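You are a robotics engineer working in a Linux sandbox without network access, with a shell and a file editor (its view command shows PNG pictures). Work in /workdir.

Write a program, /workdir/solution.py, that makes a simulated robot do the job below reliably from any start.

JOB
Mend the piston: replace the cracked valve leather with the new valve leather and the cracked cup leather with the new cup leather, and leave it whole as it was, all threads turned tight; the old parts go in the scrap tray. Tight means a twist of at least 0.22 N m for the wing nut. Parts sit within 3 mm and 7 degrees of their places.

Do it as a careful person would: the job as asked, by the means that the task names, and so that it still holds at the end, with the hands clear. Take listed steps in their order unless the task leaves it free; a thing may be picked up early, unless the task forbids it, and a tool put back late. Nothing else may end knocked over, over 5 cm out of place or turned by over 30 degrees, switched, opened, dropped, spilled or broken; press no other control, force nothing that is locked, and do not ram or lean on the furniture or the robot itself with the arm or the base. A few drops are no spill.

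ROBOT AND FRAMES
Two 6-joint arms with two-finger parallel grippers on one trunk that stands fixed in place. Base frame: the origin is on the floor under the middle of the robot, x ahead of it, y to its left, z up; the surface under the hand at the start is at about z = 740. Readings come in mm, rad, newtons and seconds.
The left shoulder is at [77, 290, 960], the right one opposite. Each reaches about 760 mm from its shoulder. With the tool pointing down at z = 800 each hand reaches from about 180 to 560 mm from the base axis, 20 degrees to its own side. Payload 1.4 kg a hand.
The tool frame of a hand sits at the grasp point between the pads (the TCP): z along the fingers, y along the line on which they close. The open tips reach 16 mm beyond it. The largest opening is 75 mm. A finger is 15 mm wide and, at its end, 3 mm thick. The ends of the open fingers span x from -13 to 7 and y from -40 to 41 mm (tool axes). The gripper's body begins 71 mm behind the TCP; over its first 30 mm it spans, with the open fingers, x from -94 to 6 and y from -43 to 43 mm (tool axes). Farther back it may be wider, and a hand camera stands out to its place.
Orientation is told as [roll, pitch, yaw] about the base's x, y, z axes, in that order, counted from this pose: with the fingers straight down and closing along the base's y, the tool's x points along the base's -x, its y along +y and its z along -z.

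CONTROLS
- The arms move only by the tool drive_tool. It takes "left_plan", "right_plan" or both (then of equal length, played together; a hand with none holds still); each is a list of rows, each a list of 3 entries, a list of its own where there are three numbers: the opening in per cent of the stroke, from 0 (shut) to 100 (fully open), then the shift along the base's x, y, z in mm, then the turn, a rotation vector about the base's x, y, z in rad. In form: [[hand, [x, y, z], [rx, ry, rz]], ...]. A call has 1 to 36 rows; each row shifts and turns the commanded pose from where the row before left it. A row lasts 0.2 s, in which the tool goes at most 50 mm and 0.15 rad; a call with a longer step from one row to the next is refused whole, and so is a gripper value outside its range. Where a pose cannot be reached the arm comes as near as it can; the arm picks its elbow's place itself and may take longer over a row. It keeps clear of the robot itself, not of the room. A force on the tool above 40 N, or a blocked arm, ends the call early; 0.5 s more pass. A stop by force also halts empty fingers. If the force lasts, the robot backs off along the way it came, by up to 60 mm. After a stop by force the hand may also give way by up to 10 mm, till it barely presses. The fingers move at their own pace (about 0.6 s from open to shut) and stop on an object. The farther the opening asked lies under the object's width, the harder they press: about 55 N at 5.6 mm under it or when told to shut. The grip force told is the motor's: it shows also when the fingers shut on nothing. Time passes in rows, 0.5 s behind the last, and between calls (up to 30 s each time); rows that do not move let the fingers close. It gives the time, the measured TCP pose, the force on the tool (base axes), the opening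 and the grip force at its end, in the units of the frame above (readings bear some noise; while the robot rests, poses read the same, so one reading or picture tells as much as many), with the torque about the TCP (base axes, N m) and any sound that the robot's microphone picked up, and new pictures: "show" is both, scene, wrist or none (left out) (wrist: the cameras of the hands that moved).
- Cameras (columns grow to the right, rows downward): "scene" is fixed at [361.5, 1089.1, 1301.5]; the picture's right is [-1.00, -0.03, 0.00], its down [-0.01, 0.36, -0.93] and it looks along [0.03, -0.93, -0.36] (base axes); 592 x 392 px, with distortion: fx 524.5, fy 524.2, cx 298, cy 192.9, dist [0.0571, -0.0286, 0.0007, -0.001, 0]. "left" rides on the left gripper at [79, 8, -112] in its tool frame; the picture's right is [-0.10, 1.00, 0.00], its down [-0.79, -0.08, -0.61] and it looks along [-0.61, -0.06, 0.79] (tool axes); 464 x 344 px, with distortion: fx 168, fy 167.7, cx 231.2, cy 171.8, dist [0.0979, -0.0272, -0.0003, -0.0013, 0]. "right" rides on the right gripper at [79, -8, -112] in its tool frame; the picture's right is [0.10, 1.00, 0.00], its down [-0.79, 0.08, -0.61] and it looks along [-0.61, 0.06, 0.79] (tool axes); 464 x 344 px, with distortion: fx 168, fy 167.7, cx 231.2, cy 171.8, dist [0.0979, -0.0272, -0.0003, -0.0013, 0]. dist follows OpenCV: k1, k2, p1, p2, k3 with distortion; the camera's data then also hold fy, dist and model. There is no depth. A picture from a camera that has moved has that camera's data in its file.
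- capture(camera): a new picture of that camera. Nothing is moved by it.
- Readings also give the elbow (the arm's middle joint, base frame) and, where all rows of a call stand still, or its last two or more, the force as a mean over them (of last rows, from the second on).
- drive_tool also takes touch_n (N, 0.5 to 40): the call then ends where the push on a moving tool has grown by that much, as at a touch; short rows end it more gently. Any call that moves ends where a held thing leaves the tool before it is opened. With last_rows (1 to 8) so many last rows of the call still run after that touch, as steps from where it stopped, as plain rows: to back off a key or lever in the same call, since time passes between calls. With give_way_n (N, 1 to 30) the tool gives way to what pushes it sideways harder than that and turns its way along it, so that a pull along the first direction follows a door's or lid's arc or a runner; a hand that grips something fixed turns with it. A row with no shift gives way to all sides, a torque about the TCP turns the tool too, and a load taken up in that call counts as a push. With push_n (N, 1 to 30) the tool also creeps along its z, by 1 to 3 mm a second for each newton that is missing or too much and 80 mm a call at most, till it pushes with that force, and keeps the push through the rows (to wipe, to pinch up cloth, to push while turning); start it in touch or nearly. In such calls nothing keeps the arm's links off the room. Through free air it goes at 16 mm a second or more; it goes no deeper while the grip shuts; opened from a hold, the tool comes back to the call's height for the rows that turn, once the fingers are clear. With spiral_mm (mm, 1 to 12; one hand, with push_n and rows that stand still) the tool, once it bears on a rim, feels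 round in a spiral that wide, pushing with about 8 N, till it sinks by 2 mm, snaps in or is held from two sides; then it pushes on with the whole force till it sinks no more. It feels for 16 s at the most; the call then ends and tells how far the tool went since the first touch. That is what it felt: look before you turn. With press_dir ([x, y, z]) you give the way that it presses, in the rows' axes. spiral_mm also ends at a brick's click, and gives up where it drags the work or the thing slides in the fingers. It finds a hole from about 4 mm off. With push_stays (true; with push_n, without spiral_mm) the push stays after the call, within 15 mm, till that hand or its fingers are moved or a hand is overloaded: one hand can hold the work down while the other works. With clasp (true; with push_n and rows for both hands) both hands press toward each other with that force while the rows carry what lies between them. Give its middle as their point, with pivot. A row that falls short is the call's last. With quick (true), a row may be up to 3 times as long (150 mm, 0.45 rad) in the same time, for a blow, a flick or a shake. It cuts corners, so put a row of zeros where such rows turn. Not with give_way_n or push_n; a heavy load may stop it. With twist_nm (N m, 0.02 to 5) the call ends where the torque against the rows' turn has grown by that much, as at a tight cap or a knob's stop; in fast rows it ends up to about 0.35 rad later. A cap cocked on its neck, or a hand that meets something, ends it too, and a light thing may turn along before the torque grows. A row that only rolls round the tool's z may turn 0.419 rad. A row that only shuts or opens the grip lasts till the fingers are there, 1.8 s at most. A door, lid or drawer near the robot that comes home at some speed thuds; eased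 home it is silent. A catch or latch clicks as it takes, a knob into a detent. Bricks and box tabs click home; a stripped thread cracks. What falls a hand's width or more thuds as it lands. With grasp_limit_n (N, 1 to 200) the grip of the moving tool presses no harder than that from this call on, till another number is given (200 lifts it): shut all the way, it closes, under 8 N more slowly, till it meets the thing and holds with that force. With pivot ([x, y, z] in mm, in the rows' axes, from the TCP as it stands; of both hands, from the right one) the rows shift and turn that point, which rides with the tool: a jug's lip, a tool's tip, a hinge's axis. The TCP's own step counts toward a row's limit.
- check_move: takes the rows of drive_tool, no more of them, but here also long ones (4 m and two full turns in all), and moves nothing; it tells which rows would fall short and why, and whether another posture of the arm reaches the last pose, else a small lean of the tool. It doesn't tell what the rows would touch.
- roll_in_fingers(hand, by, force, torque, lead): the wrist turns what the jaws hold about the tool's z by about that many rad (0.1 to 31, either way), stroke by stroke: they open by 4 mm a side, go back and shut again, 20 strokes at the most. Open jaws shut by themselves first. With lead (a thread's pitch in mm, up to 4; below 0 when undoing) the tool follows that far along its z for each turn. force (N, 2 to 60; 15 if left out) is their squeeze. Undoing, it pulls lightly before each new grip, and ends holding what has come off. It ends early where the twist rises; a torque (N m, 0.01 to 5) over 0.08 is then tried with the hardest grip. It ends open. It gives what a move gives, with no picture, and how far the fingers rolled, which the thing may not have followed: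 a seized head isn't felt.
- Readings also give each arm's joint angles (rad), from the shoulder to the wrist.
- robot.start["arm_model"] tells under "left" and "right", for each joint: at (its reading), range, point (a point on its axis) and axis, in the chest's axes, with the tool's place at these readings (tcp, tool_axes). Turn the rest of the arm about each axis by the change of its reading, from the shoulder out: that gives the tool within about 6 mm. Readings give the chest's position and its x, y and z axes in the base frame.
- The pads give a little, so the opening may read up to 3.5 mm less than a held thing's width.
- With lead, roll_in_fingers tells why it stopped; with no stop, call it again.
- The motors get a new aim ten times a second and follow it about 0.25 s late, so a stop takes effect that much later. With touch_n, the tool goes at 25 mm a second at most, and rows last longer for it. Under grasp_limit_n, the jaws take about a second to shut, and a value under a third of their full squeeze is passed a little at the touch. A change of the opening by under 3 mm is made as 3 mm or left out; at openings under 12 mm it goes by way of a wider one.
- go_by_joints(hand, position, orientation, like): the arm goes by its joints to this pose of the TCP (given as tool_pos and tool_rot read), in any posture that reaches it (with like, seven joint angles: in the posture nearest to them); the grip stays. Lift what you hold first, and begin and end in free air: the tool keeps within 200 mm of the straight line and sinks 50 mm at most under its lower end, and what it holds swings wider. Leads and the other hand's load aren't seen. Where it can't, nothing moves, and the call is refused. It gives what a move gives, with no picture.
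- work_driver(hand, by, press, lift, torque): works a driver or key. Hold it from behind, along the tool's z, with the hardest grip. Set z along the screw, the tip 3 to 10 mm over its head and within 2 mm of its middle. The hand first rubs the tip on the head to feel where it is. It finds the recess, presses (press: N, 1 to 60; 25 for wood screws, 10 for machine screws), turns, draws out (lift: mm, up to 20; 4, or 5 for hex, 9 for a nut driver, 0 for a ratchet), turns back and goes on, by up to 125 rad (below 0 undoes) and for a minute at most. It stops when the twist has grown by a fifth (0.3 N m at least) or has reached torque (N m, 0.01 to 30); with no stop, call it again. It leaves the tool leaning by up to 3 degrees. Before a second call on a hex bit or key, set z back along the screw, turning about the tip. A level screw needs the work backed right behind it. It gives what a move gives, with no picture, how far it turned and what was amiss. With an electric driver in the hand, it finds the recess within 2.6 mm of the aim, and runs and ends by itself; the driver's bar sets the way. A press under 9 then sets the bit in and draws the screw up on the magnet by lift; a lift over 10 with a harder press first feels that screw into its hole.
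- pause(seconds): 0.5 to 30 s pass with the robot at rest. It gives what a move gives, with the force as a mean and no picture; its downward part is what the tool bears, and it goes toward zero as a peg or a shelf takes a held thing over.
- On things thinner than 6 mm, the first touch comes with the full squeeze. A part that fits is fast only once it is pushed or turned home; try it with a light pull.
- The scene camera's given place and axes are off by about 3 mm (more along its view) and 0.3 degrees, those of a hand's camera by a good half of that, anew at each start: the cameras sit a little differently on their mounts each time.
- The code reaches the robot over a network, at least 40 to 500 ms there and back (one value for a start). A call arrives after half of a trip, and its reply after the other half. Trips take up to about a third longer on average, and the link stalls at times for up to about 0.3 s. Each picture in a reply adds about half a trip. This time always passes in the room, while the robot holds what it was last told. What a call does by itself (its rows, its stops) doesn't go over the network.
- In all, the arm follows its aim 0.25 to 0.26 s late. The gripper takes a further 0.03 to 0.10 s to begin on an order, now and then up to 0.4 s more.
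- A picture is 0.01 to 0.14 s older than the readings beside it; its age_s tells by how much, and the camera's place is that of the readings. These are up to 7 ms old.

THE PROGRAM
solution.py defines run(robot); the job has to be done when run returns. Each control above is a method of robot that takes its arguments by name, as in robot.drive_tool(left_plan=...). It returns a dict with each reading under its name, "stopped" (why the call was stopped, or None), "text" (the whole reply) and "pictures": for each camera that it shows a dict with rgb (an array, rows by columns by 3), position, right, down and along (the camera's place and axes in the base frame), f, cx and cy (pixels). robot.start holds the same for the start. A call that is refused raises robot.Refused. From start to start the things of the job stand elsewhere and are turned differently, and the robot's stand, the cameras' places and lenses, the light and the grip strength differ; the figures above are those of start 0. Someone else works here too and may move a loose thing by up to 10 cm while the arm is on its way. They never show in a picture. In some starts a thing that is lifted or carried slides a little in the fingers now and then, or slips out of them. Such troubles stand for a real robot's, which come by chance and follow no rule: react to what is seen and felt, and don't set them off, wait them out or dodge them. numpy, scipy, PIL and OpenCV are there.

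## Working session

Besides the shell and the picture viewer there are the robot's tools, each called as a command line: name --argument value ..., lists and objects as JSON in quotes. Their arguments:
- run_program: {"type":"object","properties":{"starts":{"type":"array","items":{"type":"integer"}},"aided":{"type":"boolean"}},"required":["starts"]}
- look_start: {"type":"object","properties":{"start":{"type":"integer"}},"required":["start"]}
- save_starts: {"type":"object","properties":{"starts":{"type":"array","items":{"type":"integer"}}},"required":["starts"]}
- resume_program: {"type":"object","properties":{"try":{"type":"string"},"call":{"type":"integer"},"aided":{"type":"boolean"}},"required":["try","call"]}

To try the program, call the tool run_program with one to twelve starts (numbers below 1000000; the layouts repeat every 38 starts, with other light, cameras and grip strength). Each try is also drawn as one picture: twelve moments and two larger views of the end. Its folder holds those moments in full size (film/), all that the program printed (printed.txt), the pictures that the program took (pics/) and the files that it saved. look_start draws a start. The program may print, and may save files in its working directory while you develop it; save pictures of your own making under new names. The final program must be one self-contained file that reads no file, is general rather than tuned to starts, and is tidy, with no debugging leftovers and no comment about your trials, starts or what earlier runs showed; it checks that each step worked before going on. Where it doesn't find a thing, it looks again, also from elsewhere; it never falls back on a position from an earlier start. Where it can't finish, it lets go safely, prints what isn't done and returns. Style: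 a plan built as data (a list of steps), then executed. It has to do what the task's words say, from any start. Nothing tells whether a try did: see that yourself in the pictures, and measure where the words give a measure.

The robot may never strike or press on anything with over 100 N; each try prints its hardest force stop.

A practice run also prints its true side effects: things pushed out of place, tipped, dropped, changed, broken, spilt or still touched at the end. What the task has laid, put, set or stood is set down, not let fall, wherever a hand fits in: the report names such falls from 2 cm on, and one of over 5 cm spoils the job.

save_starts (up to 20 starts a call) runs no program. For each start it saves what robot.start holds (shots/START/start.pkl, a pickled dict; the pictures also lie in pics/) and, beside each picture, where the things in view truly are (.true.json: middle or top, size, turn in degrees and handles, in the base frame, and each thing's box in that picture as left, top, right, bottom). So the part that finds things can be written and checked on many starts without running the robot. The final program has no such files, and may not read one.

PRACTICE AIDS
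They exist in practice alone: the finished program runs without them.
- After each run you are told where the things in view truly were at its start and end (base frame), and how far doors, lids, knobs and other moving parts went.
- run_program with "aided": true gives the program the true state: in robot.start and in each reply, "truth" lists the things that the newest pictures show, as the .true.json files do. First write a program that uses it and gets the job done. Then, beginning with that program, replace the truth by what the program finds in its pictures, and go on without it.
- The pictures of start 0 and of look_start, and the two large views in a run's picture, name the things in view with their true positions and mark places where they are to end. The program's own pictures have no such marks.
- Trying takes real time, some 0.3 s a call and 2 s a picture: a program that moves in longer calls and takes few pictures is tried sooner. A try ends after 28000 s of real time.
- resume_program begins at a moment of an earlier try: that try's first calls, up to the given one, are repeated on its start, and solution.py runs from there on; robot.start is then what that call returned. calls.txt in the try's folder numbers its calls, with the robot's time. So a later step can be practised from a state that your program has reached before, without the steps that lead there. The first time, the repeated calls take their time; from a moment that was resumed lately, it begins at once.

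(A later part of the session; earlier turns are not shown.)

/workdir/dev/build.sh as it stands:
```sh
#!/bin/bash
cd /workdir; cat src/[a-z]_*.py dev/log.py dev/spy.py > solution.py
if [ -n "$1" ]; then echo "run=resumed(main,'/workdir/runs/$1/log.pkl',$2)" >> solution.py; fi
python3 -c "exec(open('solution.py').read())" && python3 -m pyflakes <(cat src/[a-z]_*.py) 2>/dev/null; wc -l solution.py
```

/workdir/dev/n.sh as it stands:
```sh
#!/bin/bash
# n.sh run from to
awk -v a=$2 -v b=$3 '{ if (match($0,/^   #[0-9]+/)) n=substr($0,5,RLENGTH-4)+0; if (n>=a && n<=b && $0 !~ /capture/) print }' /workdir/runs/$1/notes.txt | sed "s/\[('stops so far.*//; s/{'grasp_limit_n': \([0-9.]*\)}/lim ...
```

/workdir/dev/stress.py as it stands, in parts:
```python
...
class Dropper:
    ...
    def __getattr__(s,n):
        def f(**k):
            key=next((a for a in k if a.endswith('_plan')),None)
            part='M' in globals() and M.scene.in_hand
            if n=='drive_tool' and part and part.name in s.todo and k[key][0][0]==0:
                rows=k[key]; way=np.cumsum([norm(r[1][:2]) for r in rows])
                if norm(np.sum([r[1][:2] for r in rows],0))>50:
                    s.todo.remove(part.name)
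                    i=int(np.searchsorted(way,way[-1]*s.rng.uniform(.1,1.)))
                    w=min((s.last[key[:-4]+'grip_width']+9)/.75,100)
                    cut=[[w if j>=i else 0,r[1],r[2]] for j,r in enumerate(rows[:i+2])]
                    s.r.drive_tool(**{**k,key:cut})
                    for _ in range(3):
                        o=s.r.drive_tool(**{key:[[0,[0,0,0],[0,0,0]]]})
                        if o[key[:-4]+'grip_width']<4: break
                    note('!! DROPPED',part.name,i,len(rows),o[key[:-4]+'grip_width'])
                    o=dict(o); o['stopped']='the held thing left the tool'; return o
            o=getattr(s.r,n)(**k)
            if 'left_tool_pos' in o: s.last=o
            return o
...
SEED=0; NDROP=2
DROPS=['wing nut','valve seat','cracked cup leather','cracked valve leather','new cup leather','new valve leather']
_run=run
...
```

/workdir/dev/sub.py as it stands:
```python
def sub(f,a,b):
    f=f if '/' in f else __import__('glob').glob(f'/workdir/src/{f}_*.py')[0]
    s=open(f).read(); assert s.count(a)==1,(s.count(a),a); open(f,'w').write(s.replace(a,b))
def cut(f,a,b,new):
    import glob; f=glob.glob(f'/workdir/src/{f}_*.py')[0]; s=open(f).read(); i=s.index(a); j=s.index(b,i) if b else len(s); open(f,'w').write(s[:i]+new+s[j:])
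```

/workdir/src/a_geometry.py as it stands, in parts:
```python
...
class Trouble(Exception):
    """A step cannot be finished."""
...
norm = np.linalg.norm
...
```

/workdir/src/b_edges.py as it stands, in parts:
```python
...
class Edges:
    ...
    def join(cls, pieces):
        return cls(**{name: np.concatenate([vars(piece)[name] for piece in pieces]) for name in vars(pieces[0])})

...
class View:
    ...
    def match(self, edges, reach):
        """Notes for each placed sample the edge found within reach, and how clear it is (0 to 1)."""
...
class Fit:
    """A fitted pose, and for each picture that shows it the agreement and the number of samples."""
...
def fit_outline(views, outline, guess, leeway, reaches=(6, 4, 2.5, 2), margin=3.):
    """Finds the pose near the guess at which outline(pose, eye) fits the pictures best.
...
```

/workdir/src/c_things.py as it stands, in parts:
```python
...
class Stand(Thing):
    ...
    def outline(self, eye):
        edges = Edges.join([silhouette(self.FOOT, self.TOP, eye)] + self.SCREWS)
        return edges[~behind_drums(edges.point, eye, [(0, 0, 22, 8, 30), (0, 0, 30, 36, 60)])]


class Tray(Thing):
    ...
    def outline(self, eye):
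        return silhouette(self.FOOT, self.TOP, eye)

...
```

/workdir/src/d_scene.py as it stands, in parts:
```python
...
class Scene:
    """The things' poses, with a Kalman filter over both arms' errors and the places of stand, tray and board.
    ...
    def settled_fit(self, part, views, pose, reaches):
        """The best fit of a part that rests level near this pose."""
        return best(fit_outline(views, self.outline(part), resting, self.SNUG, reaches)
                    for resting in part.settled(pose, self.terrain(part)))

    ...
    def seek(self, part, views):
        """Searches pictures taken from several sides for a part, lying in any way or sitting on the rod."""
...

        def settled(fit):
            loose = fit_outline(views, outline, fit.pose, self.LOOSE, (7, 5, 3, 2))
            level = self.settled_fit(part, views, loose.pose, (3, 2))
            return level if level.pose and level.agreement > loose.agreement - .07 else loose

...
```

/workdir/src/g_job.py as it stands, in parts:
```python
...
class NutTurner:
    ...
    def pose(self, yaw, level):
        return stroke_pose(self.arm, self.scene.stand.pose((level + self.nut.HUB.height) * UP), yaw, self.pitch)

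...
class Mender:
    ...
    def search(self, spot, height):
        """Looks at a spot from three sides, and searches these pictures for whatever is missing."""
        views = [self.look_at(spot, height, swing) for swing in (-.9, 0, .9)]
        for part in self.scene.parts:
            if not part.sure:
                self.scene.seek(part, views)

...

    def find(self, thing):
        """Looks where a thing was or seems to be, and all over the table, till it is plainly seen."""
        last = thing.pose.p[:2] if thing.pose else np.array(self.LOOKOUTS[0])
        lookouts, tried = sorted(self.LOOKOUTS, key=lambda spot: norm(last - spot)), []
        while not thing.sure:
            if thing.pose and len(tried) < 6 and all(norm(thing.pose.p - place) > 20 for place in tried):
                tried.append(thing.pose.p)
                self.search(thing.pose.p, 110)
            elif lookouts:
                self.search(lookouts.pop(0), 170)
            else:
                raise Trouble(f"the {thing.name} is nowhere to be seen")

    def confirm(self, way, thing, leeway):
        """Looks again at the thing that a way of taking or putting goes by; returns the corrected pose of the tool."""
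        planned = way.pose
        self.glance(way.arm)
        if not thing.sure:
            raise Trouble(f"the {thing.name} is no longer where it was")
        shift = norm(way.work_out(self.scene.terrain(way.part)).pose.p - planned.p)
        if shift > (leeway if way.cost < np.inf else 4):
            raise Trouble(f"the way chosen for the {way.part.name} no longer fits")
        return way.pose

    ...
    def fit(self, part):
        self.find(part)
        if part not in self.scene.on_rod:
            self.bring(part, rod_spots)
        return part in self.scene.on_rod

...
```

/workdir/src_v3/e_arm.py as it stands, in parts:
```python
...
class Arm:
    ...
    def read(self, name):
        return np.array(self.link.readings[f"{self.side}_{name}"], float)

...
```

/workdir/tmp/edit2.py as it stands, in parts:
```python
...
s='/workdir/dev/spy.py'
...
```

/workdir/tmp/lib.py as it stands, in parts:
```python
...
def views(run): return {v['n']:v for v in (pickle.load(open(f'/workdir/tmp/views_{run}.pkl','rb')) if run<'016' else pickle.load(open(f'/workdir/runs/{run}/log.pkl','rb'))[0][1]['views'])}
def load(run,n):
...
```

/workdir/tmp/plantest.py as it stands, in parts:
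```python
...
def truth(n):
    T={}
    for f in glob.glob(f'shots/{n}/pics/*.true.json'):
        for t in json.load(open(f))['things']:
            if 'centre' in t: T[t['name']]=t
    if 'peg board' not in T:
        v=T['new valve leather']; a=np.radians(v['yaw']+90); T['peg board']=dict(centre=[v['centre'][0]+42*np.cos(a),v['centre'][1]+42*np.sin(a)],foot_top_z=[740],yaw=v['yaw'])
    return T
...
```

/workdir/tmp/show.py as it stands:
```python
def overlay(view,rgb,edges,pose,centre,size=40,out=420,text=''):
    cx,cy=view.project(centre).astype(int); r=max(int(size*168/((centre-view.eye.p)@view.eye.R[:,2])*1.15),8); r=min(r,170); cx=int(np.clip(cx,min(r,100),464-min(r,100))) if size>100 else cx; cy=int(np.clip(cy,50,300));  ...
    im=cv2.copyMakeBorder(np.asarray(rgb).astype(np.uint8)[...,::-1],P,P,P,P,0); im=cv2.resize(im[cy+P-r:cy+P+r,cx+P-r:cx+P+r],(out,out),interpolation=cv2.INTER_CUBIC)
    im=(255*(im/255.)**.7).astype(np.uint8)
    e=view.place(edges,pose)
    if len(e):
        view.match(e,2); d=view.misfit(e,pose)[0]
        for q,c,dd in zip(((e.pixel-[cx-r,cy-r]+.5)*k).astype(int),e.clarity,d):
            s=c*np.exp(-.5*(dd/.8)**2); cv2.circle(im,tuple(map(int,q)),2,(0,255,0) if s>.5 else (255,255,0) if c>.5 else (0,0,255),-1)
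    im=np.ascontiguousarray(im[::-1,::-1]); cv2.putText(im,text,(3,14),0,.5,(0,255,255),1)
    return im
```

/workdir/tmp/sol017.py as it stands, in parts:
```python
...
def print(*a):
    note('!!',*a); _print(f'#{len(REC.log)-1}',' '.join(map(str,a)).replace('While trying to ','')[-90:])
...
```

```bash
cd /workdir; grep -v '^   #' runs/028_start23/notes.txt | grep -v 'on rod' | cut -c1-120 | sed -n 6,44p;  W=130 dev/n.sh 028_start23 28 40 | grep '^   #'
```

```text
  G14 r st 0.98 tr 0.76 bd 0.59
  G16 r st 0.93 bd 0.43
  G19 l st 0.91 tr 0.95 bd 0.77
  G21 l st 0.93 tr 0.88 bd 0.82
  G23 l st 0.92 tr 0.86 bd 0.70
  seek nut sure False 0.67 ev 43 [(0.63, 17), (0.68, 99)] (-1,1,-0)T0/0
  seek seat sure False 0.83 ev 65 [(0.88, 19), (0.82, 104)] (-1,0,-0)T0/0
  seek ocup sure False 0.43 ev 34 [(0.46, 85), (0.41, 87), (0.42, 87)] (-66,183,6)T84/0
  seek oval sure False 0.88 ev 30 [(0.88, 51)] (-1,-0,-0)T0/0
  seek ncup sure False 0.72 ev 64 [(0.66, 74), (0.78, 38), (0.78, 40)] (-2,1,-0)T0/0
  G25 l st 0.82 bd 0.74
  G27 l st 0.90 bd 0.74
  G29 l st 0.93 tr 0.94 bd 0.67
  seek nut sure False 0.60 ev 62 [(0.64, 100), (0.57, 105)] (-1,1,-0)T0/0
  seek seat sure False 0.71 ev 16 [(0.88, 32)] (-0,1,-0)T0/0
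  seek ocup sure False 0.57 ev 27 [(0.55, 50), (0.59, 50)] (-33,187,10)T40/0
  seek oval sure False 0.63 ev 14 [(0.67, 19), (0.6, 24)] (-39,248,2)T36/0
  seek ncup sure True 0.80 ev 111 [(0.77, 74), (0.77, 74), (0.85, 74)] (-1,2,0)T0/0
STEP put the valve seat back t 1005.4 # 29
  G32 r st 0.92 tr 0.72 bd 0.76
  G34 r st 0.91 tr 0.81 bd 0.94
  G36 r st 0.91 tr 0.80
  seek nut sure True 0.57 ev 72 [(0.75, 97), (0.56, 74), (0.39, 99)] (2,4,-0)T0/0
  seek seat sure False 0.55 ev 50 [(0.55, 67), (0.67, 67), (0.42, 67)] (1,3,-5)T167/0
  seek ocup sure False 0.50 ev 32 [(0.28, 70), (0.52, 20), (0.7, 73)] (-2,-1,0)T0/0
  seek oval sure False 0.64 ev 36 [(0.61, 36), (0.73, 56), (0.37, 16)] (-1,0,0)T0/0
  G38 r st 0.93 tr 0.60 bd 0.65
  G40 r st 0.91 tr 0.77 bd 0.71
  G42 r st 0.89 tr 0.81 bd 0.66
  seek seat sure False 0.67 ev 109 [(0.76, 86), (0.67, 101), (0.6, 107)] (-3,2,-0)T0/0
  seek ocup sure False 0.79 ev 109 [(0.77, 73), (0.82, 74), (0.79, 74)] (-2,-1,0)T0/0
  seek oval sure False 0.77 ev 66 [(0.76, 53), (0.8, 59), (0.72, 28)] (-4,-0,0)T0/0
  G44 r st 0.88 tr 0.93 bd 0.72
  G46 r st 0.86 tr 0.60 bd 0.68
  G48 r st 0.98 bd 0.76
  seek seat sure False 0.78 ev 52 [(0.78, 107)] (-1,2,-0)T0/0
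  seek ocup sure False 0.81 ev 48 [(0.87, 47), (0.75, 47)] (-1,-1,0)T0/0
  seek oval sure False 0.67 ev 20 [(0.67, 54)] (-3,-1,-0)T0/0
  G50 r st 0.88 tr 0.84
   #28 t1005.4 l 9r g75 d[ 1.1  1.  -0.1] rz0.91  -> [299.7, 162.2, 851.8] F [1.8, -2.2, -0.4] Tz 0.03 w 74.6 0.1  
   #30 t1019.4 l 23r g75 d[-12.1 255.3 110.1] rz0.04  -> [286.7, 417.7, 959.7] F [-0.9, -1.0, 0.0] Tz 0.01 w 74.6 0.0  
   #31 t1025.0 r 24r g75 d[  39.5  285.6 -108.6] rz0.04  -> [336.3, -127.3, 856.3] F [-0.2, 0.1, 1.7] Tz -0.01 w 74.9 0.0  
   #33 t1027.8 r 9r g75 d[-1.3  1.7 -0.1] rz0.91  -> [336.2, -129.0, 855.6] F [0.9, 0.0, -0.2] Tz -0.03 w 74.9 0.0  
   #35 t1030.8 r 9r g75 d[ 0.2  3.4 -0.2] rz0.90  -> [336.9, -125.5, 854.1] F [-0.6, 0.2, 0.7] Tz -0.05 w 74.9 0.1  
   #37 t1053.5 r 18r g75 d[ 68.2 -12.7  63.2] rz-1.91  -> [402.5, -136.0, 916.7] F [0.0, -0.3, -0.1] Tz 0.03 w 74.9 0.1  
   #39 t1056.4 r 9r g75 d[ 2.  -0.3 -2.7] rz0.89  -> [405.7, -138.3, 917.0] F [1.2, -0.3, 0.7] Tz 0.0 w 74.9 0.0  
```

```bash
cd /workdir; cat > tmp/v39.py <<'EOF'
exec(open('/workdir/tmp/lib.py').read())
run='028_start23'; S=[load(run,n) for n in (32,34,36)]; sc,P,_=S[-1]; V=[s[2] for s in S]; p=P['seat']
for v in V:
    f=fit_outline([v],sc.outline(p),p.pose,Scene.SNUG); print(v.n,f.agreement,f.count,f.pose.p-p.pose.p)
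f=fit_outline(V,sc.outline(p),p.pose,Scene.SNUG); print('joint',f.agreement,f.evidence,f.shown.values())
f=fit_outline(V,sc.outline(p),p.pose,Scene.LOOSE,(7,5,3,2)); print('loose',f.agreement,f.evidence,f.pose.p-p.pose.p,f.pose.tilt)
p.pose=None;p.sure=False; f=sc.seek(p,V); print(f.agreement,f.evidence,f.pose.tilt,p.sure)
EOF
python3 tmp/v39.py
```

```text
32 0.680439078039419 107 [ 1.24  3.13 -0.01]
34 0.6709552135095991 107 [-1.49  2.43 -0.01]
36 0.645607297385686 107 [-3.28  0.91 -0.09]
joint 0.412040156544305 35.9648902507219 dict_values([(0.41770154934262904, 107), (0.5413200749142227, 107), (0.27709884537606316, 107)])
loose 0.4869082090790469 59.99753511437407 [ 2.37  2.12 -1.64] 0.2077340175789008
0.5467549493863555 49.597744826657454 2.916116227852677 False
```

```bash
cd /workdir; cat > tmp/t8.py <<'EOF'
# seek on all recorded searches -> pickle
exec(open('/workdir/tmp/lib.py').read())
import re
out={}
runs=[r[5:] for r in sorted(glob.glob('runs/017_*')+glob.glob('runs/02[23458]_*'))][int(sys.argv[2])::2]
for run in runs:
    G=[]; done=0
    for l in open(f'runs/{run}/notes.txt'):
        m=re.match(r'  G(\d+)',l)
        if m: G.append(int(m.group(1)))
        m=re.match(r'  seek (\w+) sure (\w+) (\S+) ev (\S+)',l)
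        if m and done<14:
            done+=1; k=m.group(1); S=[load(run,n) for n in G[-3:]]; sc,P,_=S[-1]; p=P[k]; p.pose=None; p.sure=False; sc.on_rod.pop(p,None)
            f=sc.seek(p,[l[2] for l in S])
            out[run,G[-1],k]=(p.sure,f.agreement,f.evidence,p.pose and norm(p.middle-p.true),p.pose and np.degrees(p.pose.tilt),p.truth['tilt'],max(norm(l[2].eye.p-p.true) for l in S))
    views.cache_clear()
pickle.dump(out,open(f'/workdir/tmp/seek_{sys.argv[1]}_{sys.argv[2]}.pkl','wb'))
EOF
cat > tmp/t8r.py <<'EOF'
import pickle,sys,numpy as np
for tag in sys.argv[1:]:
    D={}
    for i in (0,1): D|=pickle.load(open(f'/workdir/tmp/seek_{tag}_{i}.pkl','rb'))
    ok=hint=false=0; bad=[]; miss=[]; ag=[]
    for (r,n,k),(s,a,e,d,t,T,far) in D.items():
        if 'val' in k: T=min(T,180-T)
        w=f"{r[1:3]}:{r[9:]}#{n} {k} {a:.2f}/{e:.0f}"+(f" d{d:.0f} T{t:.0f}/{T}" if d is not None else '')
        if s and (d>8 or abs(t-T)>6.5): bad.append(w)
        elif s: ok+=1; ag.append((a,e))
        else:
            if far<235: miss.append(w)
            if d is not None: hint+=d<25; false+=d>=25
    print(tag,len(D),'ok',ok,'hints',hint,'false hints',false,'low',np.sort(ag,0)[:4].T.round(2).tolist(),'\n  BAD',' | '.join(bad),'\n  MISS',' | '.join(miss))
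EOF
time (python3 tmp/t8.py a 0 & python3 tmp/t8.py a 1; wait); python3 tmp/t8r.py a
```

```text
a 274 ok 152 hints 92 false hints 17 low [[0.36, 0.38, 0.43, 0.57], [14.24, 19.13, 25.39, 44.8]] 
  BAD 22:28#21 nval 0.81/88 d3 T8/0 | 23:26#162 ocup 0.63/85 d2 T129/51 
  MISS 17:31#27 ncup 0.53/17 d2 T0/0 | 22:19#27 nval 0.61/14 d3 T0/0 | 23:33#27 ncup 0.60/17 d82 T48/14 | 28:23#36 seat 0.55/50 d5 T167/0 | 17:19#27 nval 0.60/13 d3 T0/0
real	6m28.542s
user	12m29.050s
sys	0m5.832s
```

```bash
cd /workdir; cat > tmp/edit13.py <<'EOF'
import sys; sys.path.insert(0,'dev')
from sub import *
sub('d','''        def settled(fit):
            loose = fit_outline(views, outline, fit.pose, self.LOOSE, (7, 5, 3, 2))
            level = self.settled_fit(part, views, loose.pose, (3, 2))
''','''        def judged(fit):
            """Allows for each picture's own place being a little off."""
            singly = [fit_outline([view], outline, fit.pose, self.SNUG, (3, 2)) for view in fit.shown]
            return Fit(fit.pose, dict(item for single in singly for item in single.shown.items()))

        def settled(fit):
            loose = judged(fit_outline(views, outline, fit.pose, self.LOOSE, (7, 5, 3, 2)))
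            level = judged(self.settled_fit(part, views, loose.pose, (3, 2)))
''')
cut('g','    def find(self, thing):','    def confirm(self','''    def find(self, thing):
        """Looks closely where a thing was or seems to be, and all over the table, till it is plainly seen."""
        last = thing.pose.p[:2] if thing.pose else np.array(self.LOOKOUTS[0])
        lookouts, tried = sorted(self.LOOKOUTS, key=lambda spot: norm(last - spot)), []
        while not thing.sure:
            if thing.pose and len(tried) < 3 and all(norm(thing.pose.p - place) > .5 for place in tried):
                tried.append(thing.pose.p)
                self.search(thing.pose.p, 110)
            elif lookouts:
                tried = tried[-2:]
                self.search(lookouts.pop(0), 170)
            else:
                raise Trouble(f"the {thing.name} is nowhere to be seen")

''')
EOF
python3 tmp/edit13.py; (python3 tmp/t8.py b 0 & python3 tmp/t8.py b 1; wait); python3 tmp/t8r.py b
```

```text
b 274 ok 155 hints 86 false hints 19 low [[0.36, 0.38, 0.59, 0.59], [19.13, 24.2, 25.39, 52.0]] 
  BAD 23:18#182 oval 0.61/55 d3 T0/7 | 23:26#162 ocup 0.65/91 d2 T129/51 
  MISS 17:31#27 ncup 0.71/29 d2 T0/0 | 22:19#27 nval 0.61/14 d3 T0/0 | 23:33#27 ncup 0.61/17 d82 T48/14 | 17:19#27 nval 0.60/13 d3 T0/0
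```

```bash
cd /workdir; python3 - <<'EOF'
import sys; sys.path.insert(0,'dev')
from sub import *
sub('/workdir/dev/stress.py',"if norm(np.sum([r[1][:2] for r in rows],0))>50:","if norm(np.sum([r[1][:2] for r in rows],0))>50 and (part.name not in DROPS[:2] or M.new_valve in M.scene.on_rod):")
sub('/workdir/dev/stress.py',"SEED=0;","SEED=1;")
sub('/workdir/dev/stress.py',"'cracked cup leather','cracked valve leather',","")
EOF
dev/build.sh; cat dev/stress.py >> solution.py; python3 -c "exec(open('solution.py').read())"; awk 'length>120{print FILENAME": "FNR": "length}' src/*.py
```

```text
1769 solution.py
```

run_program --starts '[112,76,116,83,98,106,84,81,90,101,103,107]' --aided true

```text
start 112: the program ran to its end; ended at 1173 s after 460 calls; force stops 0; side effects: none; picture: runs/029_start112/film.png
truly, at the start (base frame, mm): new valve leather middle [381.0, 124.0, 772.0], turned -82.0 degrees; valve seat middle [435.0, -70.0, 783.0], turned -90.0 degrees; new cup leather middle [328.0, -6.0, 747.0], turned 125.0 degrees; wing nut middle [435.0, -70.0, 808.0], turned -90.0 degrees; cracked valve leather middle [435.0, -70.0, 772.0], turned -90.0 degrees; cracked cup leather middle [435.0, -70.0, 789.0], turned -90.0 degrees; scrap tray top [455.0, -255.0, 744.0], turned -90.0 degrees; scrap tray middle [455.0, -255.0, 754.0], turned -90.0 degrees; peg board middle [423.0, 130.0, 759.0], turned -82.0 degrees
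truly, at the end (base frame, mm): new valve leather middle [436.0, -70.0, 772.0], turned -79.0 degrees; valve seat middle [435.0, -70.0, 783.0], turned -90.0 degrees; new cup leather middle [436.0, -70.0, 789.0], turned 63.0 degrees; wing nut middle [435.0, -70.0, 808.0], turned 85.0 degrees; cracked valve leather middle [440.0, -290.0, 746.0], turned -96.0 degrees; cracked cup leather middle [472.0, -224.0, 751.0], turned -90.0 degrees; scrap tray top [455.0, -255.0, 744.0], turned -90.0 degrees; scrap tray middle [455.0, -255.0, 754.0], turned -90.0 degrees; peg board middle [423.0, 130.0, 759.0], turned -82.0 degrees
#201 put the new valve leather on the rod: the new valve leather slipped out of the fingers.
#300 put the wing nut back: the wing nut slipped out of the fingers.
#458 The piston is mended.

start 76: the program ran to its end; ended at 982 s after 411 calls; force stops 0; side effects: none; picture: runs/029_start76/film.png
truly, at the start (base frame, mm): new valve leather middle [352.0, 232.0, 772.0], turned -117.0 degrees; valve seat middle [435.0, -20.0, 783.0], turned -90.0 degrees; new cup leather middle [347.0, 124.0, 757.0], turned 123.0 degrees; wing nut middle [435.0, -20.0, 808.0], turned -90.0 degrees; cracked valve leather middle [435.0, -20.0, 772.0], turned -90.0 degrees; cracked cup leather middle [435.0, -20.0, 789.0], turned -90.0 degrees; scrap tray top [455.0, -205.0, 744.0], turned -90.0 degrees; peg board middle [389.0, 213.0, 759.0], turned -117.0 degrees; scrap tray middle [455.0, -205.0, 754.0], turned -90.0 degrees
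truly, at the end (base frame, mm): new valve leather middle [435.0, -19.0, 772.0], turned -107.0 degrees; valve seat middle [435.0, -20.0, 783.0], turned -146.0 degrees; new cup leather middle [436.0, -20.0, 789.0], turned 88.0 degrees; wing nut middle [435.0, -20.0, 808.0], turned -94.0 degrees; cracked valve leather middle [470.0, -236.0, 746.0], turned -147.0 degrees; cracked cup leather middle [445.0, -176.0, 751.0], turned -107.0 degrees; scrap tray top [455.0, -205.0, 744.0], turned -90.0 degrees; peg board middle [389.0, 213.0, 759.0], turned -117.0 degrees; scrap tray middle [455.0, -205.0, 754.0], turned -90.0 degrees
#183 put the new valve leather on the rod: the new valve leather slipped out of the fingers.
#230 put the valve seat back: the valve seat slipped out of the fingers.
#409 The piston is mended.

start 116: the program ran to its end; ended at 1002 s after 418 calls; force stops 0; side effects: none; picture: runs/029_start116/film.png
truly, at the start (base frame, mm): new valve leather middle [417.0, 148.0, 772.0], turned -102.0 degrees; valve seat middle [435.0, -70.0, 783.0], turned -90.0 degrees; new cup leather middle [355.0, 225.0, 747.0], turned -74.0 degrees; wing nut middle [435.0, -70.0, 808.0], turned -90.0 degrees; cracked valve leather middle [435.0, -70.0, 772.0], turned -90.0 degrees; cracked cup leather middle [435.0, -70.0, 789.0], turned -90.0 degrees; scrap tray top [455.0, -255.0, 744.0], turned -90.0 degrees; peg board middle [459.0, 139.0, 759.0], turned -102.0 degrees; scrap tray middle [455.0, -255.0, 754.0], turned -90.0 degrees; pump piston leaflet middle [691.0, -201.0, 873.0], turned -92.0 degrees
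truly, at the end (base frame, mm): new valve leather middle [435.0, -70.0, 772.0], turned -106.0 degrees; valve seat middle [435.0, -70.0, 783.0], turned -165.0 degrees; new cup leather middle [435.0, -71.0, 789.0], turned -53.0 degrees; wing nut middle [435.0, -70.0, 808.0], turned -97.0 degrees; cracked valve leather middle [470.0, -285.0, 746.0], turned -147.0 degrees; cracked cup leather middle [442.0, -225.0, 751.0], turned -112.0 degrees; scrap tray top [455.0, -255.0, 744.0], turned -90.0 degrees; scrap tray middle [455.0, -255.0, 754.0], turned -90.0 degrees; peg board middle [458.0, 140.0, 759.0], turned -103.0 degrees
#180 put the new valve leather on the rod: the new valve leather slipped out of the fingers.
#227 put the valve seat back: the valve seat slipped out of the fingers.
#416 The piston is mended.

start 83: the program ran to its end; ended at 915 s after 412 calls; force stops 0; side effects: none; picture: runs/029_start83/film.png
truly, at the start (base frame, mm): new valve leather middle [343.0, 175.0, 772.0], turned -112.0 degrees; new cup leather middle [333.0, 33.0, 755.0], turned -5.0 degrees; wing nut middle [435.0, -70.0, 808.0], turned -90.0 degrees; cracked cup leather middle [435.0, -70.0, 789.0], turned -90.0 degrees; scrap tray top [455.0, -255.0, 744.0], turned -90.0 degrees; peg board middle [382.0, 160.0, 759.0], turned -112.0 degrees; scrap tray middle [455.0, -255.0, 754.0], turned -90.0 degrees; pump piston leaflet middle [681.0, -49.0, 873.0], turned -82.0 degrees
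truly, at the end (base frame, mm): new valve leather middle [436.0, -70.0, 772.0], turned -122.0 degrees; valve seat middle [435.0, -70.0, 783.0], turned -140.0 degrees; new cup leather middle [435.0, -70.0, 789.0], turned 15.0 degrees; wing nut middle [435.0, -70.0, 808.0], turned -95.0 degrees; cracked valve leather middle [441.0, -287.0, 746.0], turned -114.0 degrees; cracked cup leather middle [471.0, -229.0, 751.0], turned -86.0 degrees; scrap tray top [455.0, -255.0, 744.0], turned -90.0 degrees; scrap tray middle [455.0, -255.0, 754.0], turned -90.0 degrees; peg board middle [382.0, 160.0, 759.0], turned -112.0 degrees
#212 put the valve seat back: the valve seat slipped out of the fingers.
#255 put the new cup leather on the rod: the new cup leather slipped out of the fingers.
#410 The piston is mended.

start 98: the program ran to its end; ended at 926 s after 437 calls; force stops 0; side effects: none; picture: runs/029_start98/film.png
truly, at the start (base frame, mm): new valve leather middle [451.0, 158.0, 772.0], turned -91.0 degrees; new cup leather middle [334.0, 142.0, 747.0], turned 80.0 degrees; wing nut middle [435.0, -20.0, 808.0], turned -90.0 degrees; cracked cup leather middle [435.0, -20.0, 789.0], turned -90.0 degrees; scrap tray top [455.0, -205.0, 744.0], turned -90.0 degrees; scrap tray middle [455.0, -205.0, 754.0], turned -90.0 degrees; peg board middle [493.0, 157.0, 759.0], turned -91.0 degrees
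truly, at the end (base frame, mm): new valve leather middle [435.0, -20.0, 772.0], turned -82.0 degrees; valve seat middle [435.0, -20.0, 783.0], turned -148.0 degrees; new cup leather middle [436.0, -20.0, 789.0], turned 102.0 degrees; wing nut middle [435.0, -20.0, 808.0], turned -95.0 degrees; cracked valve leather middle [470.0, -237.0, 746.0], turned -150.0 degrees; cracked cup leather middle [444.0, -174.0, 751.0], turned -104.0 degrees; scrap tray top [455.0, -205.0, 744.0], turned -90.0 degrees; scrap tray middle [455.0, -205.0, 754.0], turned -90.0 degrees; peg board middle [493.0, 157.0, 759.0], turned -91.0 degrees
#183 put the new valve leather on the rod: the new valve leather slipped out of the fingers.
#258 put the new cup leather on the rod: the new cup leather slipped out of the fingers.
#435 The piston is mended.

start 106: the program ran to its end; ended at 1012 s after 443 calls; force stops 0; side effects: none; picture: runs/029_start106/film.png
truly, at the start (base frame, mm): new valve leather middle [378.0, 66.0, 772.0], turned -71.0 degrees; valve seat middle [435.0, -120.0, 783.0], turned -90.0 degrees; new cup leather middle [476.0, -44.0, 755.0], turned 103.0 degrees; wing nut middle [435.0, -120.0, 808.0], turned -90.0 degrees; cracked valve leather middle [435.0, -120.0, 772.0], turned -90.0 degrees; cracked cup leather middle [435.0, -120.0, 789.0], turned -90.0 degrees; scrap tray top [455.0, -305.0, 744.0], turned -90.0 degrees; peg board middle [418.0, 80.0, 759.0], turned -71.0 degrees; scrap tray middle [455.0, -305.0, 754.0], turned -90.0 degrees
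truly, at the end (base frame, mm): new valve leather middle [436.0, -120.0, 772.0], turned -56.0 degrees; valve seat middle [435.0, -120.0, 783.0], turned -113.0 degrees; new cup leather middle [436.0, -120.0, 789.0], turned -30.0 degrees; wing nut middle [435.0, -120.0, 808.0], turned -97.0 degrees; cracked valve leather middle [443.0, -335.0, 746.0], turned -120.0 degrees; cracked cup leather middle [471.0, -272.0, 751.0], turned -91.0 degrees; scrap tray top [455.0, -305.0, 744.0], turned -90.0 degrees; scrap tray middle [455.0, -305.0, 754.0], turned -90.0 degrees; peg board middle [418.0, 80.0, 759.0], turned -71.0 degrees
#210 put the valve seat back: the valve seat slipped out of the fingers.
#280 put the wing nut back: the wing nut slipped out of the fingers.
#289 put the wing nut back: no hand can get at the wing nut.
#441 The piston is mended.

start 84: the program ran to its end; ended at 1143 s after 477 calls; force stops 0; side effects: none; picture: runs/029_start84/film.png
truly, at the start (base frame, mm): new valve leather middle [576.0, 225.0, 772.0], turned -102.0 degrees; new cup leather middle [391.0, 240.0, 747.0], turned 103.0 degrees; wing nut middle [485.0, 30.0, 808.0], turned -90.0 degrees; cracked cup leather middle [485.0, 30.0, 789.0], turned -90.0 degrees; scrap tray top [505.0, -155.0, 744.0], turned -90.0 degrees; scrap tray middle [505.0, -155.0, 754.0], turned -90.0 degrees; peg board middle [617.0, 216.0, 759.0], turned -102.0 degrees
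truly, at the end (base frame, mm): new valve leather middle [485.0, 30.0, 772.0], turned -48.0 degrees; new cup leather middle [486.0, 30.0, 789.0], turned -107.0 degrees; wing nut middle [485.0, 30.0, 808.0], turned -98.0 degrees; cracked valve leather middle [492.0, -187.0, 746.0], turned -73.0 degrees; cracked cup leather middle [521.0, -125.0, 751.0], turned -111.0 degrees; scrap tray top [505.0, -155.0, 744.0], turned -90.0 degrees; scrap tray middle [505.0, -155.0, 754.0], turned -90.0 degrees; peg board middle [617.0, 216.0, 759.0], turned -102.0 degrees
#200 put the new valve leather on the rod: the new valve leather slipped out of the fingers.
#273 put the new cup leather on the rod: the new cup leather slipped out of the fingers.
#475 The piston is mended.

start 81: the program ran to its end; ended at 1257 s after 509 calls; force stops 0; side effects: none; picture: runs/029_start81/film.png
truly, at the start (base frame, mm): new valve leather middle [540.0, 96.0, 772.0], turned -95.0 degrees; new cup leather middle [342.0, 161.0, 747.0], turned -8.0 degrees; wing nut middle [435.0, -20.0, 808.0], turned -90.0 degrees; cracked cup leather middle [435.0, -20.0, 789.0], turned -90.0 degrees; scrap tray top [455.0, -205.0, 744.0], turned -90.0 degrees; scrap tray middle [455.0, -205.0, 754.0], turned -90.0 degrees; peg board middle [582.0, 93.0, 759.0], turned -95.0 degrees
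truly, at the end (base frame, mm): new valve leather middle [435.0, -21.0, 772.0], turned -90.0 degrees; valve seat middle [435.0, -20.0, 783.0], turned -52.0 degrees; new cup leather middle [436.0, -20.0, 789.0], turned -6.0 degrees; wing nut middle [435.0, -20.0, 808.0], turned 81.0 degrees; cracked valve leather middle [442.0, -238.0, 746.0], turned -103.0 degrees; cracked cup leather middle [472.0, -177.0, 751.0], turned -88.0 degrees; scrap tray top [455.0, -205.0, 744.0], turned -90.0 degrees; scrap tray middle [455.0, -205.0, 754.0], turned -90.0 degrees
#116 take off the wing nut: the wing nut slipped out of the fingers.
#193 put the new valve leather on the rod: the new valve leather slipped out of the fingers.
#234 put the valve seat back: the valve seat slipped out of the fingers.
#310 put the wing nut back: the wing nut slipped out of the fingers.
#507 The piston is mended.

start 90: the program ran to its end; ended at 1224 s after 474 calls; force stops 0; side effects: none; picture: runs/029_start90/film.png
truly, at the start (base frame, mm): new valve leather middle [306.0, 186.0, 772.0], turned -95.0 degrees; valve seat middle [435.0, -20.0, 783.0], turned -90.0 degrees; new cup leather middle [265.0, 257.0, 755.0], turned 177.0 degrees; wing nut middle [435.0, -20.0, 808.0], turned -90.0 degrees; cracked valve leather middle [435.0, -20.0, 772.0], turned -90.0 degrees; cracked cup leather middle [435.0, -20.0, 789.0], turned -90.0 degrees; scrap tray top [455.0, -205.0, 744.0], turned -90.0 degrees; peg board middle [349.0, 182.0, 759.0], turned -95.0 degrees; scrap tray middle [455.0, -205.0, 754.0], turned -90.0 degrees
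truly, at the end (base frame, mm): new valve leather middle [435.0, -19.0, 772.0], turned -99.0 degrees; valve seat middle [435.0, -20.0, 783.0], turned -137.0 degrees; new cup leather middle [436.0, -20.0, 789.0], turned 77.0 degrees; wing nut middle [435.0, -20.0, 808.0], turned -95.0 degrees; cracked valve leather middle [442.0, -237.0, 746.0], turned -94.0 degrees; cracked cup leather middle [469.0, -175.0, 751.0], turned -88.0 degrees; scrap tray top [455.0, -205.0, 744.0], turned -90.0 degrees; peg board middle [349.0, 182.0, 759.0], turned -95.0 degrees; scrap tray middle [455.0, -205.0, 754.0], turned -90.0 degrees
#233 put the new valve leather on the rod: the new valve leather slipped out of the fingers.
#278 put the valve seat back: the valve seat slipped out of the fingers.
#472 The piston is mended.

start 101: the program ran to its end; ended at 1117 s after 461 calls; force stops 0; side effects: none; picture: runs/029_start101/film.png
truly, at the start (base frame, mm): new valve leather middle [405.0, 203.0, 772.0], turned -115.0 degrees; valve seat middle [435.0, -20.0, 783.0], turned -90.0 degrees; new cup leather middle [517.0, -39.0, 747.0], turned 163.0 degrees; wing nut middle [435.0, -20.0, 808.0], turned -90.0 degrees; cracked valve leather middle [435.0, -20.0, 772.0], turned -90.0 degrees; cracked cup leather middle [435.0, -20.0, 789.0], turned -90.0 degrees; scrap tray top [455.0, -205.0, 744.0], turned -90.0 degrees; peg board middle [444.0, 185.0, 759.0], turned -115.0 degrees; scrap tray middle [455.0, -205.0, 754.0], turned -90.0 degrees
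truly, at the end (base frame, mm): 
#215 put the valve seat back: the valve seat slipped out of the fingers.
#260 put the new cup leather on the rod: the new cup leather slipped out of the fingers.
#459 n the wing nut tight; see that the cracked leathers lie in the tray; draw the hands clear.

start 103: the program ran to its end; ended at 1284 s after 515 calls; force stops 0; side effects: none; picture: runs/029_start103/film.png
truly, at the start (base frame, mm): new valve leather middle [597.0, 232.0, 772.0], turned -93.0 degrees; valve seat middle [485.0, 80.0, 783.0], turned -90.0 degrees; new cup leather middle [391.0, 149.0, 747.0], turned 59.0 degrees; wing nut middle [485.0, 80.0, 808.0], turned -90.0 degrees; cracked valve leather middle [485.0, 80.0, 772.0], turned -90.0 degrees; cracked cup leather middle [485.0, 80.0, 789.0], turned -90.0 degrees; scrap tray top [505.0, -105.0, 744.0], turned -90.0 degrees; scrap tray middle [505.0, -105.0, 754.0], turned -90.0 degrees; peg board middle [639.0, 229.0, 759.0], turned -93.0 degrees
truly, at the end (base frame, mm): new cup leather middle [485.0, 80.0, 789.0], turned 53.0 degrees; wing nut middle [485.0, 80.0, 808.0], turned -88.0 degrees; cracked valve leather middle [491.0, -138.0, 746.0], turned -125.0 degrees; cracked cup leather middle [520.0, -75.0, 751.0], turned -106.0 degrees; scrap tray top [505.0, -105.0, 744.0], turned -90.0 degrees; peg board middle [639.0, 229.0, 759.0], turned -93.0 degrees; scrap tray middle [505.0, -105.0, 754.0], turned -90.0 degrees
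#205 put the new valve leather on the rod: the new valve leather slipped out of the fingers.
#261 the new valve leather on the rod: the way chosen for the new valve leather no longer fits.
#316 put the valve seat back: the valve seat slipped out of the fingers.
#449 turn the wing nut tight: the fingers did not close on the wing nut.
#513 The piston is mended.

start 107: the program ran to its end; ended at 1002 s after 452 calls; force stops 0; side effects: none; picture: runs/029_start107/film.png
truly, at the start (base frame, mm): new valve leather middle [530.0, 71.0, 772.0], turned -85.0 degrees; valve seat middle [485.0, -120.0, 783.0], turned -90.0 degrees; new cup leather middle [401.0, 135.0, 747.0], turned 61.0 degrees; wing nut middle [485.0, -120.0, 808.0], turned -90.0 degrees; cracked valve leather middle [485.0, -120.0, 772.0], turned -90.0 degrees; cracked cup leather middle [485.0, -120.0, 789.0], turned -90.0 degrees; scrap tray top [505.0, -305.0, 744.0], turned -90.0 degrees; scrap tray middle [505.0, -305.0, 754.0], turned -90.0 degrees; peg board middle [572.0, 75.0, 759.0], turned -85.0 degrees
truly, at the end (base frame, mm): new valve leather middle [486.0, -120.0, 772.0], turned -64.0 degrees; valve seat middle [485.0, -120.0, 783.0], turned -78.0 degrees; new cup leather middle [484.0, -121.0, 789.0], turned 66.0 degrees; wing nut middle [485.0, -120.0, 808.0], turned -92.0 degrees; cracked valve leather middle [492.0, -338.0, 746.0], turned -80.0 degrees; cracked cup leather middle [520.0, -275.0, 751.0], turned -77.0 degrees; scrap tray top [505.0, -305.0, 744.0], turned -90.0 degrees; scrap tray middle [505.0, -305.0, 754.0], turned -90.0 degrees
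#199 put the new valve leather on the rod: the new valve leather slipped out of the fingers.
#245 put the valve seat back: the valve seat is no longer where it was.
#262 put the valve seat back: the valve seat slipped out of the fingers.
#450 The piston is mended.
```

```bash
cd /workdir; ls; wc -l src/*.py; ls runs | tail -15; grep -E 'seek|!!|TAKE|LETGO' runs/029_start101/notes.txt | cut -c1-220 | tail -70
```

```text
dev
pics
runs
shots
solution.py
src
src_old
src_v1
src_v2
src_v3
start0
tmp
  145 src/a_geometry.py
  283 src/b_edges.py
  212 src/c_things.py
  235 src/d_scene.py
  240 src/e_arm.py
  184 src/f_plan.py
  366 src/g_job.py
 1665 total
026_start23
027_start23
028_start23
029_start101
029_start103
029_start106
029_start107
029_start112
029_start116
029_start76
029_start81
029_start83
029_start84
029_start90
029_start98
  seek ncup sure False 0.85 ev 67 [(0.87, 56), (0.63, 11), (0.87, 55)] (1,0,0)T0/0
  seek nval sure True 0.79 ev 75 [(0.82, 52), (0.83, 51), (0.71, 51)] (-1,1,0)T0/0
  seek ncup sure True 0.83 ev 102 [(0.85, 72), (0.83, 66), (0.81, 54)] (1,0,0)T0/0
 LETGO lag 2.2 ([335.0, 0.0, 752.0], -135.0, 1, [740.0, 765.0])
 TAKE cracked cup leather right yaw 0.52 pitch 0.30 slack 18 cost 2.1 [427.13 -21.92 801.56] ([435.0, -20.0, 789.0], -90.0, 0, [781.0, 796.0])
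 LETGO lag 1.7 ([442.0, -237.0, 751.0], -118.0, 0, [744.0, 759.0])
 TAKE valve seat right yaw 0.52 pitch 0.30 slack 18 cost 1.5 [426.63 -22.02 795.56] ([435.0, -20.0, 783.0], -90.0, 0, [774.0, 792.0])
 LETGO lag 1.6 ([335.0, -79.0, 749.0], -89.0, 0, [740.0, 758.0])
 TAKE cracked valve leather right yaw 0.52 pitch 0.30 slack 18 cost 2.5 [426.32 -22.33 783.06] ([435.0, -20.0, 772.0], -90.0, 0, [770.0, 775.0])
 LETGO lag 1.5 ([467.0, -176.0, 754.0], -82.0, 0, [752.0, 756.0])
 TAKE new valve leather left yaw 5.24 pitch 0.45 slack 18 cost 1.3 [397.29 208.88 783.27] ([405.0, 203.0, 772.0], -115.0, 0, [770.0, 774.0])
 LETGO lag 2.8 ([436.0, -20.0, 772.0], -48.0, 1, [770.0, 775.0])
 TAKE valve seat right yaw 0.79 pitch 0.30 slack 18 cost 0.2 [326.38 -81.63 761.15] ([335.0, -79.0, 749.0], -89.0, 0, [740.0, 758.0])
!! DROPPED valve seat 5 13 0.0
!! While trying to put the valve seat back: the valve seat slipped out of the fingers.
 LETGO lag 0.0 ([334.0, -83.0, 749.0], -83.0, 0, [740.0, 758.0])
  seek seat sure True 0.71 ev 131 [(0.73, 107), (0.74, 107), (0.65, 107)] (-0,-0,-0)T0/0
 TAKE valve seat right yaw 0.79 pitch 0.30 slack 18 cost 0.2 [324.24 -85.18 761.16] ([334.0, -83.0, 749.0], -83.0, 0, [740.0, 758.0])
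 LETGO lag 2.0 ([436.0, -20.0, 784.0], -78.0, 0, [774.0, 793.0])
 TAKE new cup leather right yaw 0.26 pitch 0.60 slack 18 cost 2.0 [506.39 -40.42 759.51] ([517.0, -39.0, 747.0], 163.0, 0, [740.0, 754.0])
!! DROPPED new cup leather 7 9 0.0
!! While trying to put the new cup leather on the rod: the new cup leather slipped out of the fingers.
 LETGO lag 0.0 ([516.0, -41.0, 759.0], 163.0, 0, [752.0, 767.0])
  seek ncup sure True 0.76 ev 118 [(0.79, 79), (0.78, 82), (0.71, 98)] (-8,15,-12)T180/0WRONG
 TAKE new cup leather right yaw 0.00 pitch 0.60 slack 18 cost 26.7 [493.74 -26.35 758.69] ([516.0, -41.0, 759.0], 163.0, 0, [752.0, 767.0])
 LETGO lag 1.7 ([337.0, -79.0, 768.0], -169.0, 105, [728.0, 809.0])
  seek ncup sure True 0.85 ev 161 [(0.85, 98), (0.86, 98), (0.83, 99)] (-1,-1,-0)T180/180
 TAKE new cup leather right yaw 0.52 pitch 0.80 slack 18 cost 24.2 [ 330.94 -104.5   757.72] ([347.0, -99.0, 747.0], 153.0, 180, [740.0, 755.0])
 LETGO lag 0.9 ([337.0, -77.0, 774.0], -150.0, 89, [734.0, 813.0])
  seek ncup sure True 0.82 ev 154 [(0.82, 97), (0.86, 98), (0.79, 99)] (-1,-0,-0)T180/180
 TAKE new cup leather right yaw 0.52 pitch 0.80 slack 18 cost 24.2 [ 338.68 -118.08  757.7 ] ([355.0, -113.0, 747.0], -120.0, 180, [740.0, 754.0])
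 LETGO lag -1.3 ([337.0, -79.0, 772.0], 31.0, 89, [733.0, 811.0])
  seek ncup sure True 0.78 ev 141 [(0.75, 97), (0.83, 98), (0.76, 99)] (-0,0,-0)T180/180
 TAKE new cup leather right yaw 0.52 pitch 0.80 slack 18 cost 24.2 [ 343.12 -116.8   757.67] ([359.0, -112.0, 747.0], -22.0, 180, [740.0, 754.0])
 LETGO lag 1.1 ([338.0, -77.0, 774.0], 30.0, 89, [734.0, 814.0])
  seek ncup sure True 0.79 ev 144 [(0.78, 97), (0.83, 98), (0.76, 99)] (-0,-0,-1)T180/180
 TAKE new cup leather right yaw 0.52 pitch 0.80 slack 18 cost 24.3 [ 337.83 -111.98  757.68] ([354.0, -107.0, 747.0], 63.0, 180, [740.0, 754.0])
 LETGO lag 2.1 ([336.0, -78.0, 776.0], -150.0, 90, [736.0, 815.0])
  seek ncup sure True 0.82 ev 153 [(0.81, 97), (0.87, 98), (0.79, 99)] (-1,-0,-0)T180/180
 TAKE new cup leather right yaw 0.26 pitch 0.80 slack 18 cost 24.2 [ 344.29 -114.74  757.67] ([362.0, -112.0, 747.0], 152.0, 180, [740.0, 754.0])
 LETGO lag 1.8 ([338.0, -78.0, 772.0], -150.0, 90, [731.0, 812.0])
  seek ncup sure True 0.81 ev 150 [(0.79, 97), (0.87, 98), (0.76, 99)] (-1,-1,-1)T180/180
 TAKE new cup leather right yaw 0.52 pitch 0.80 slack 18 cost 24.3 [ 341.32 -117.6   757.67] ([358.0, -112.0, 747.0], -101.0, 180, [740.0, 754.0])
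 LETGO lag -0.4 ([337.0, -80.0, 772.0], 30.0, 90, [732.0, 812.0])
  seek ncup sure True 0.79 ev 142 [(0.75, 93), (0.85, 98), (0.76, 99)] (-1,0,-0)T180/180
 TAKE new cup leather right yaw 0.52 pitch 0.80 slack 18 cost 24.2 [ 340.07 -126.87  757.68] ([357.0, -122.0, 747.0], -3.0, 180, [740.0, 754.0])
 LETGO lag -0.1 ([336.0, -79.0, 772.0], 29.0, 89, [733.0, 812.0])
  seek ncup sure True 0.80 ev 147 [(0.79, 97), (0.85, 98), (0.77, 99)] (-0,-0,-1)T180/180
!! Not done: put the new cup leather on the rod; put the wing nut back; turn the wing nut tight; see that the cracked leathers lie in the tray; draw the hands clear.
```

```bash
cd /workdir; cat runs/029_start101/printed.txt | tail -30; cat dev/stress.py; cat dev/build.sh
```

```text
#215 put the valve seat back: the valve seat slipped out of the fingers.
#260 put the new cup leather on the rod: the new cup leather slipped out of the fingers.
#459 n the wing nut tight; see that the cracked leathers lie in the tray; draw the hands clear.
# practice only: lets chosen parts fall mid-carry, to exercise the recovery
class Dropper:
    def __init__(s,r):
        s.r=r; s.start=r.start; s.Refused=r.Refused
        s.rng=np.random.default_rng(int(abs(r.start['left_tool_pos'][0]*1000+r.start['right_tool_pos'][1]*77))+SEED)
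        s.todo=list(s.rng.choice(DROPS,NDROP,replace=False)); s.width={}
    def __getattr__(s,n):
        def f(**k):
            key=next((a for a in k if a.endswith('_plan')),None)
            part='M' in globals() and M.scene.in_hand
            if n=='drive_tool' and part and part.name in s.todo and k[key][0][0]==0:
                rows=k[key]; way=np.cumsum([norm(r[1][:2]) for r in rows])
                if norm(np.sum([r[1][:2] for r in rows],0))>50 and (part.name not in DROPS[:2] or M.new_valve in M.scene.on_rod):
                    s.todo.remove(part.name)
                    i=int(np.searchsorted(way,way[-1]*s.rng.uniform(.1,1.)))
                    w=min((s.last[key[:-4]+'grip_width']+9)/.75,100)
                    cut=[[w if j>=i else 0,r[1],r[2]] for j,r in enumerate(rows[:i+2])]
                    s.r.drive_tool(**{**k,key:cut})
                    for _ in range(3):
                        o=s.r.drive_tool(**{key:[[0,[0,0,0],[0,0,0]]]})
                        if o[key[:-4]+'grip_width']<4: break
                    note('!! DROPPED',part.name,i,len(rows),o[key[:-4]+'grip_width'])
                    o=dict(o); o['stopped']='the held thing left the tool'; return o
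            o=getattr(s.r,n)(**k)
            if 'left_tool_pos' in o: s.last=o
            return o
        return f
SEED=1; NDROP=2
DROPS=['wing nut','valve seat','new cup leather','new valve leather']
_run=run
def run(robot): _run(Dropper(robot))
#!/bin/bash
cd /workdir; cat src/[a-z]_*.py dev/log.py dev/spy.py > solution.py
if [ -n "$1" ]; then echo "run=resumed(main,'/workdir/runs/$1/log.pkl',$2)" >> solution.py; fi
python3 -c "exec(open('solution.py').read())" && python3 -m pyflakes <(cat src/[a-z]_*.py) 2>/dev/null; wc -l solution.py
```

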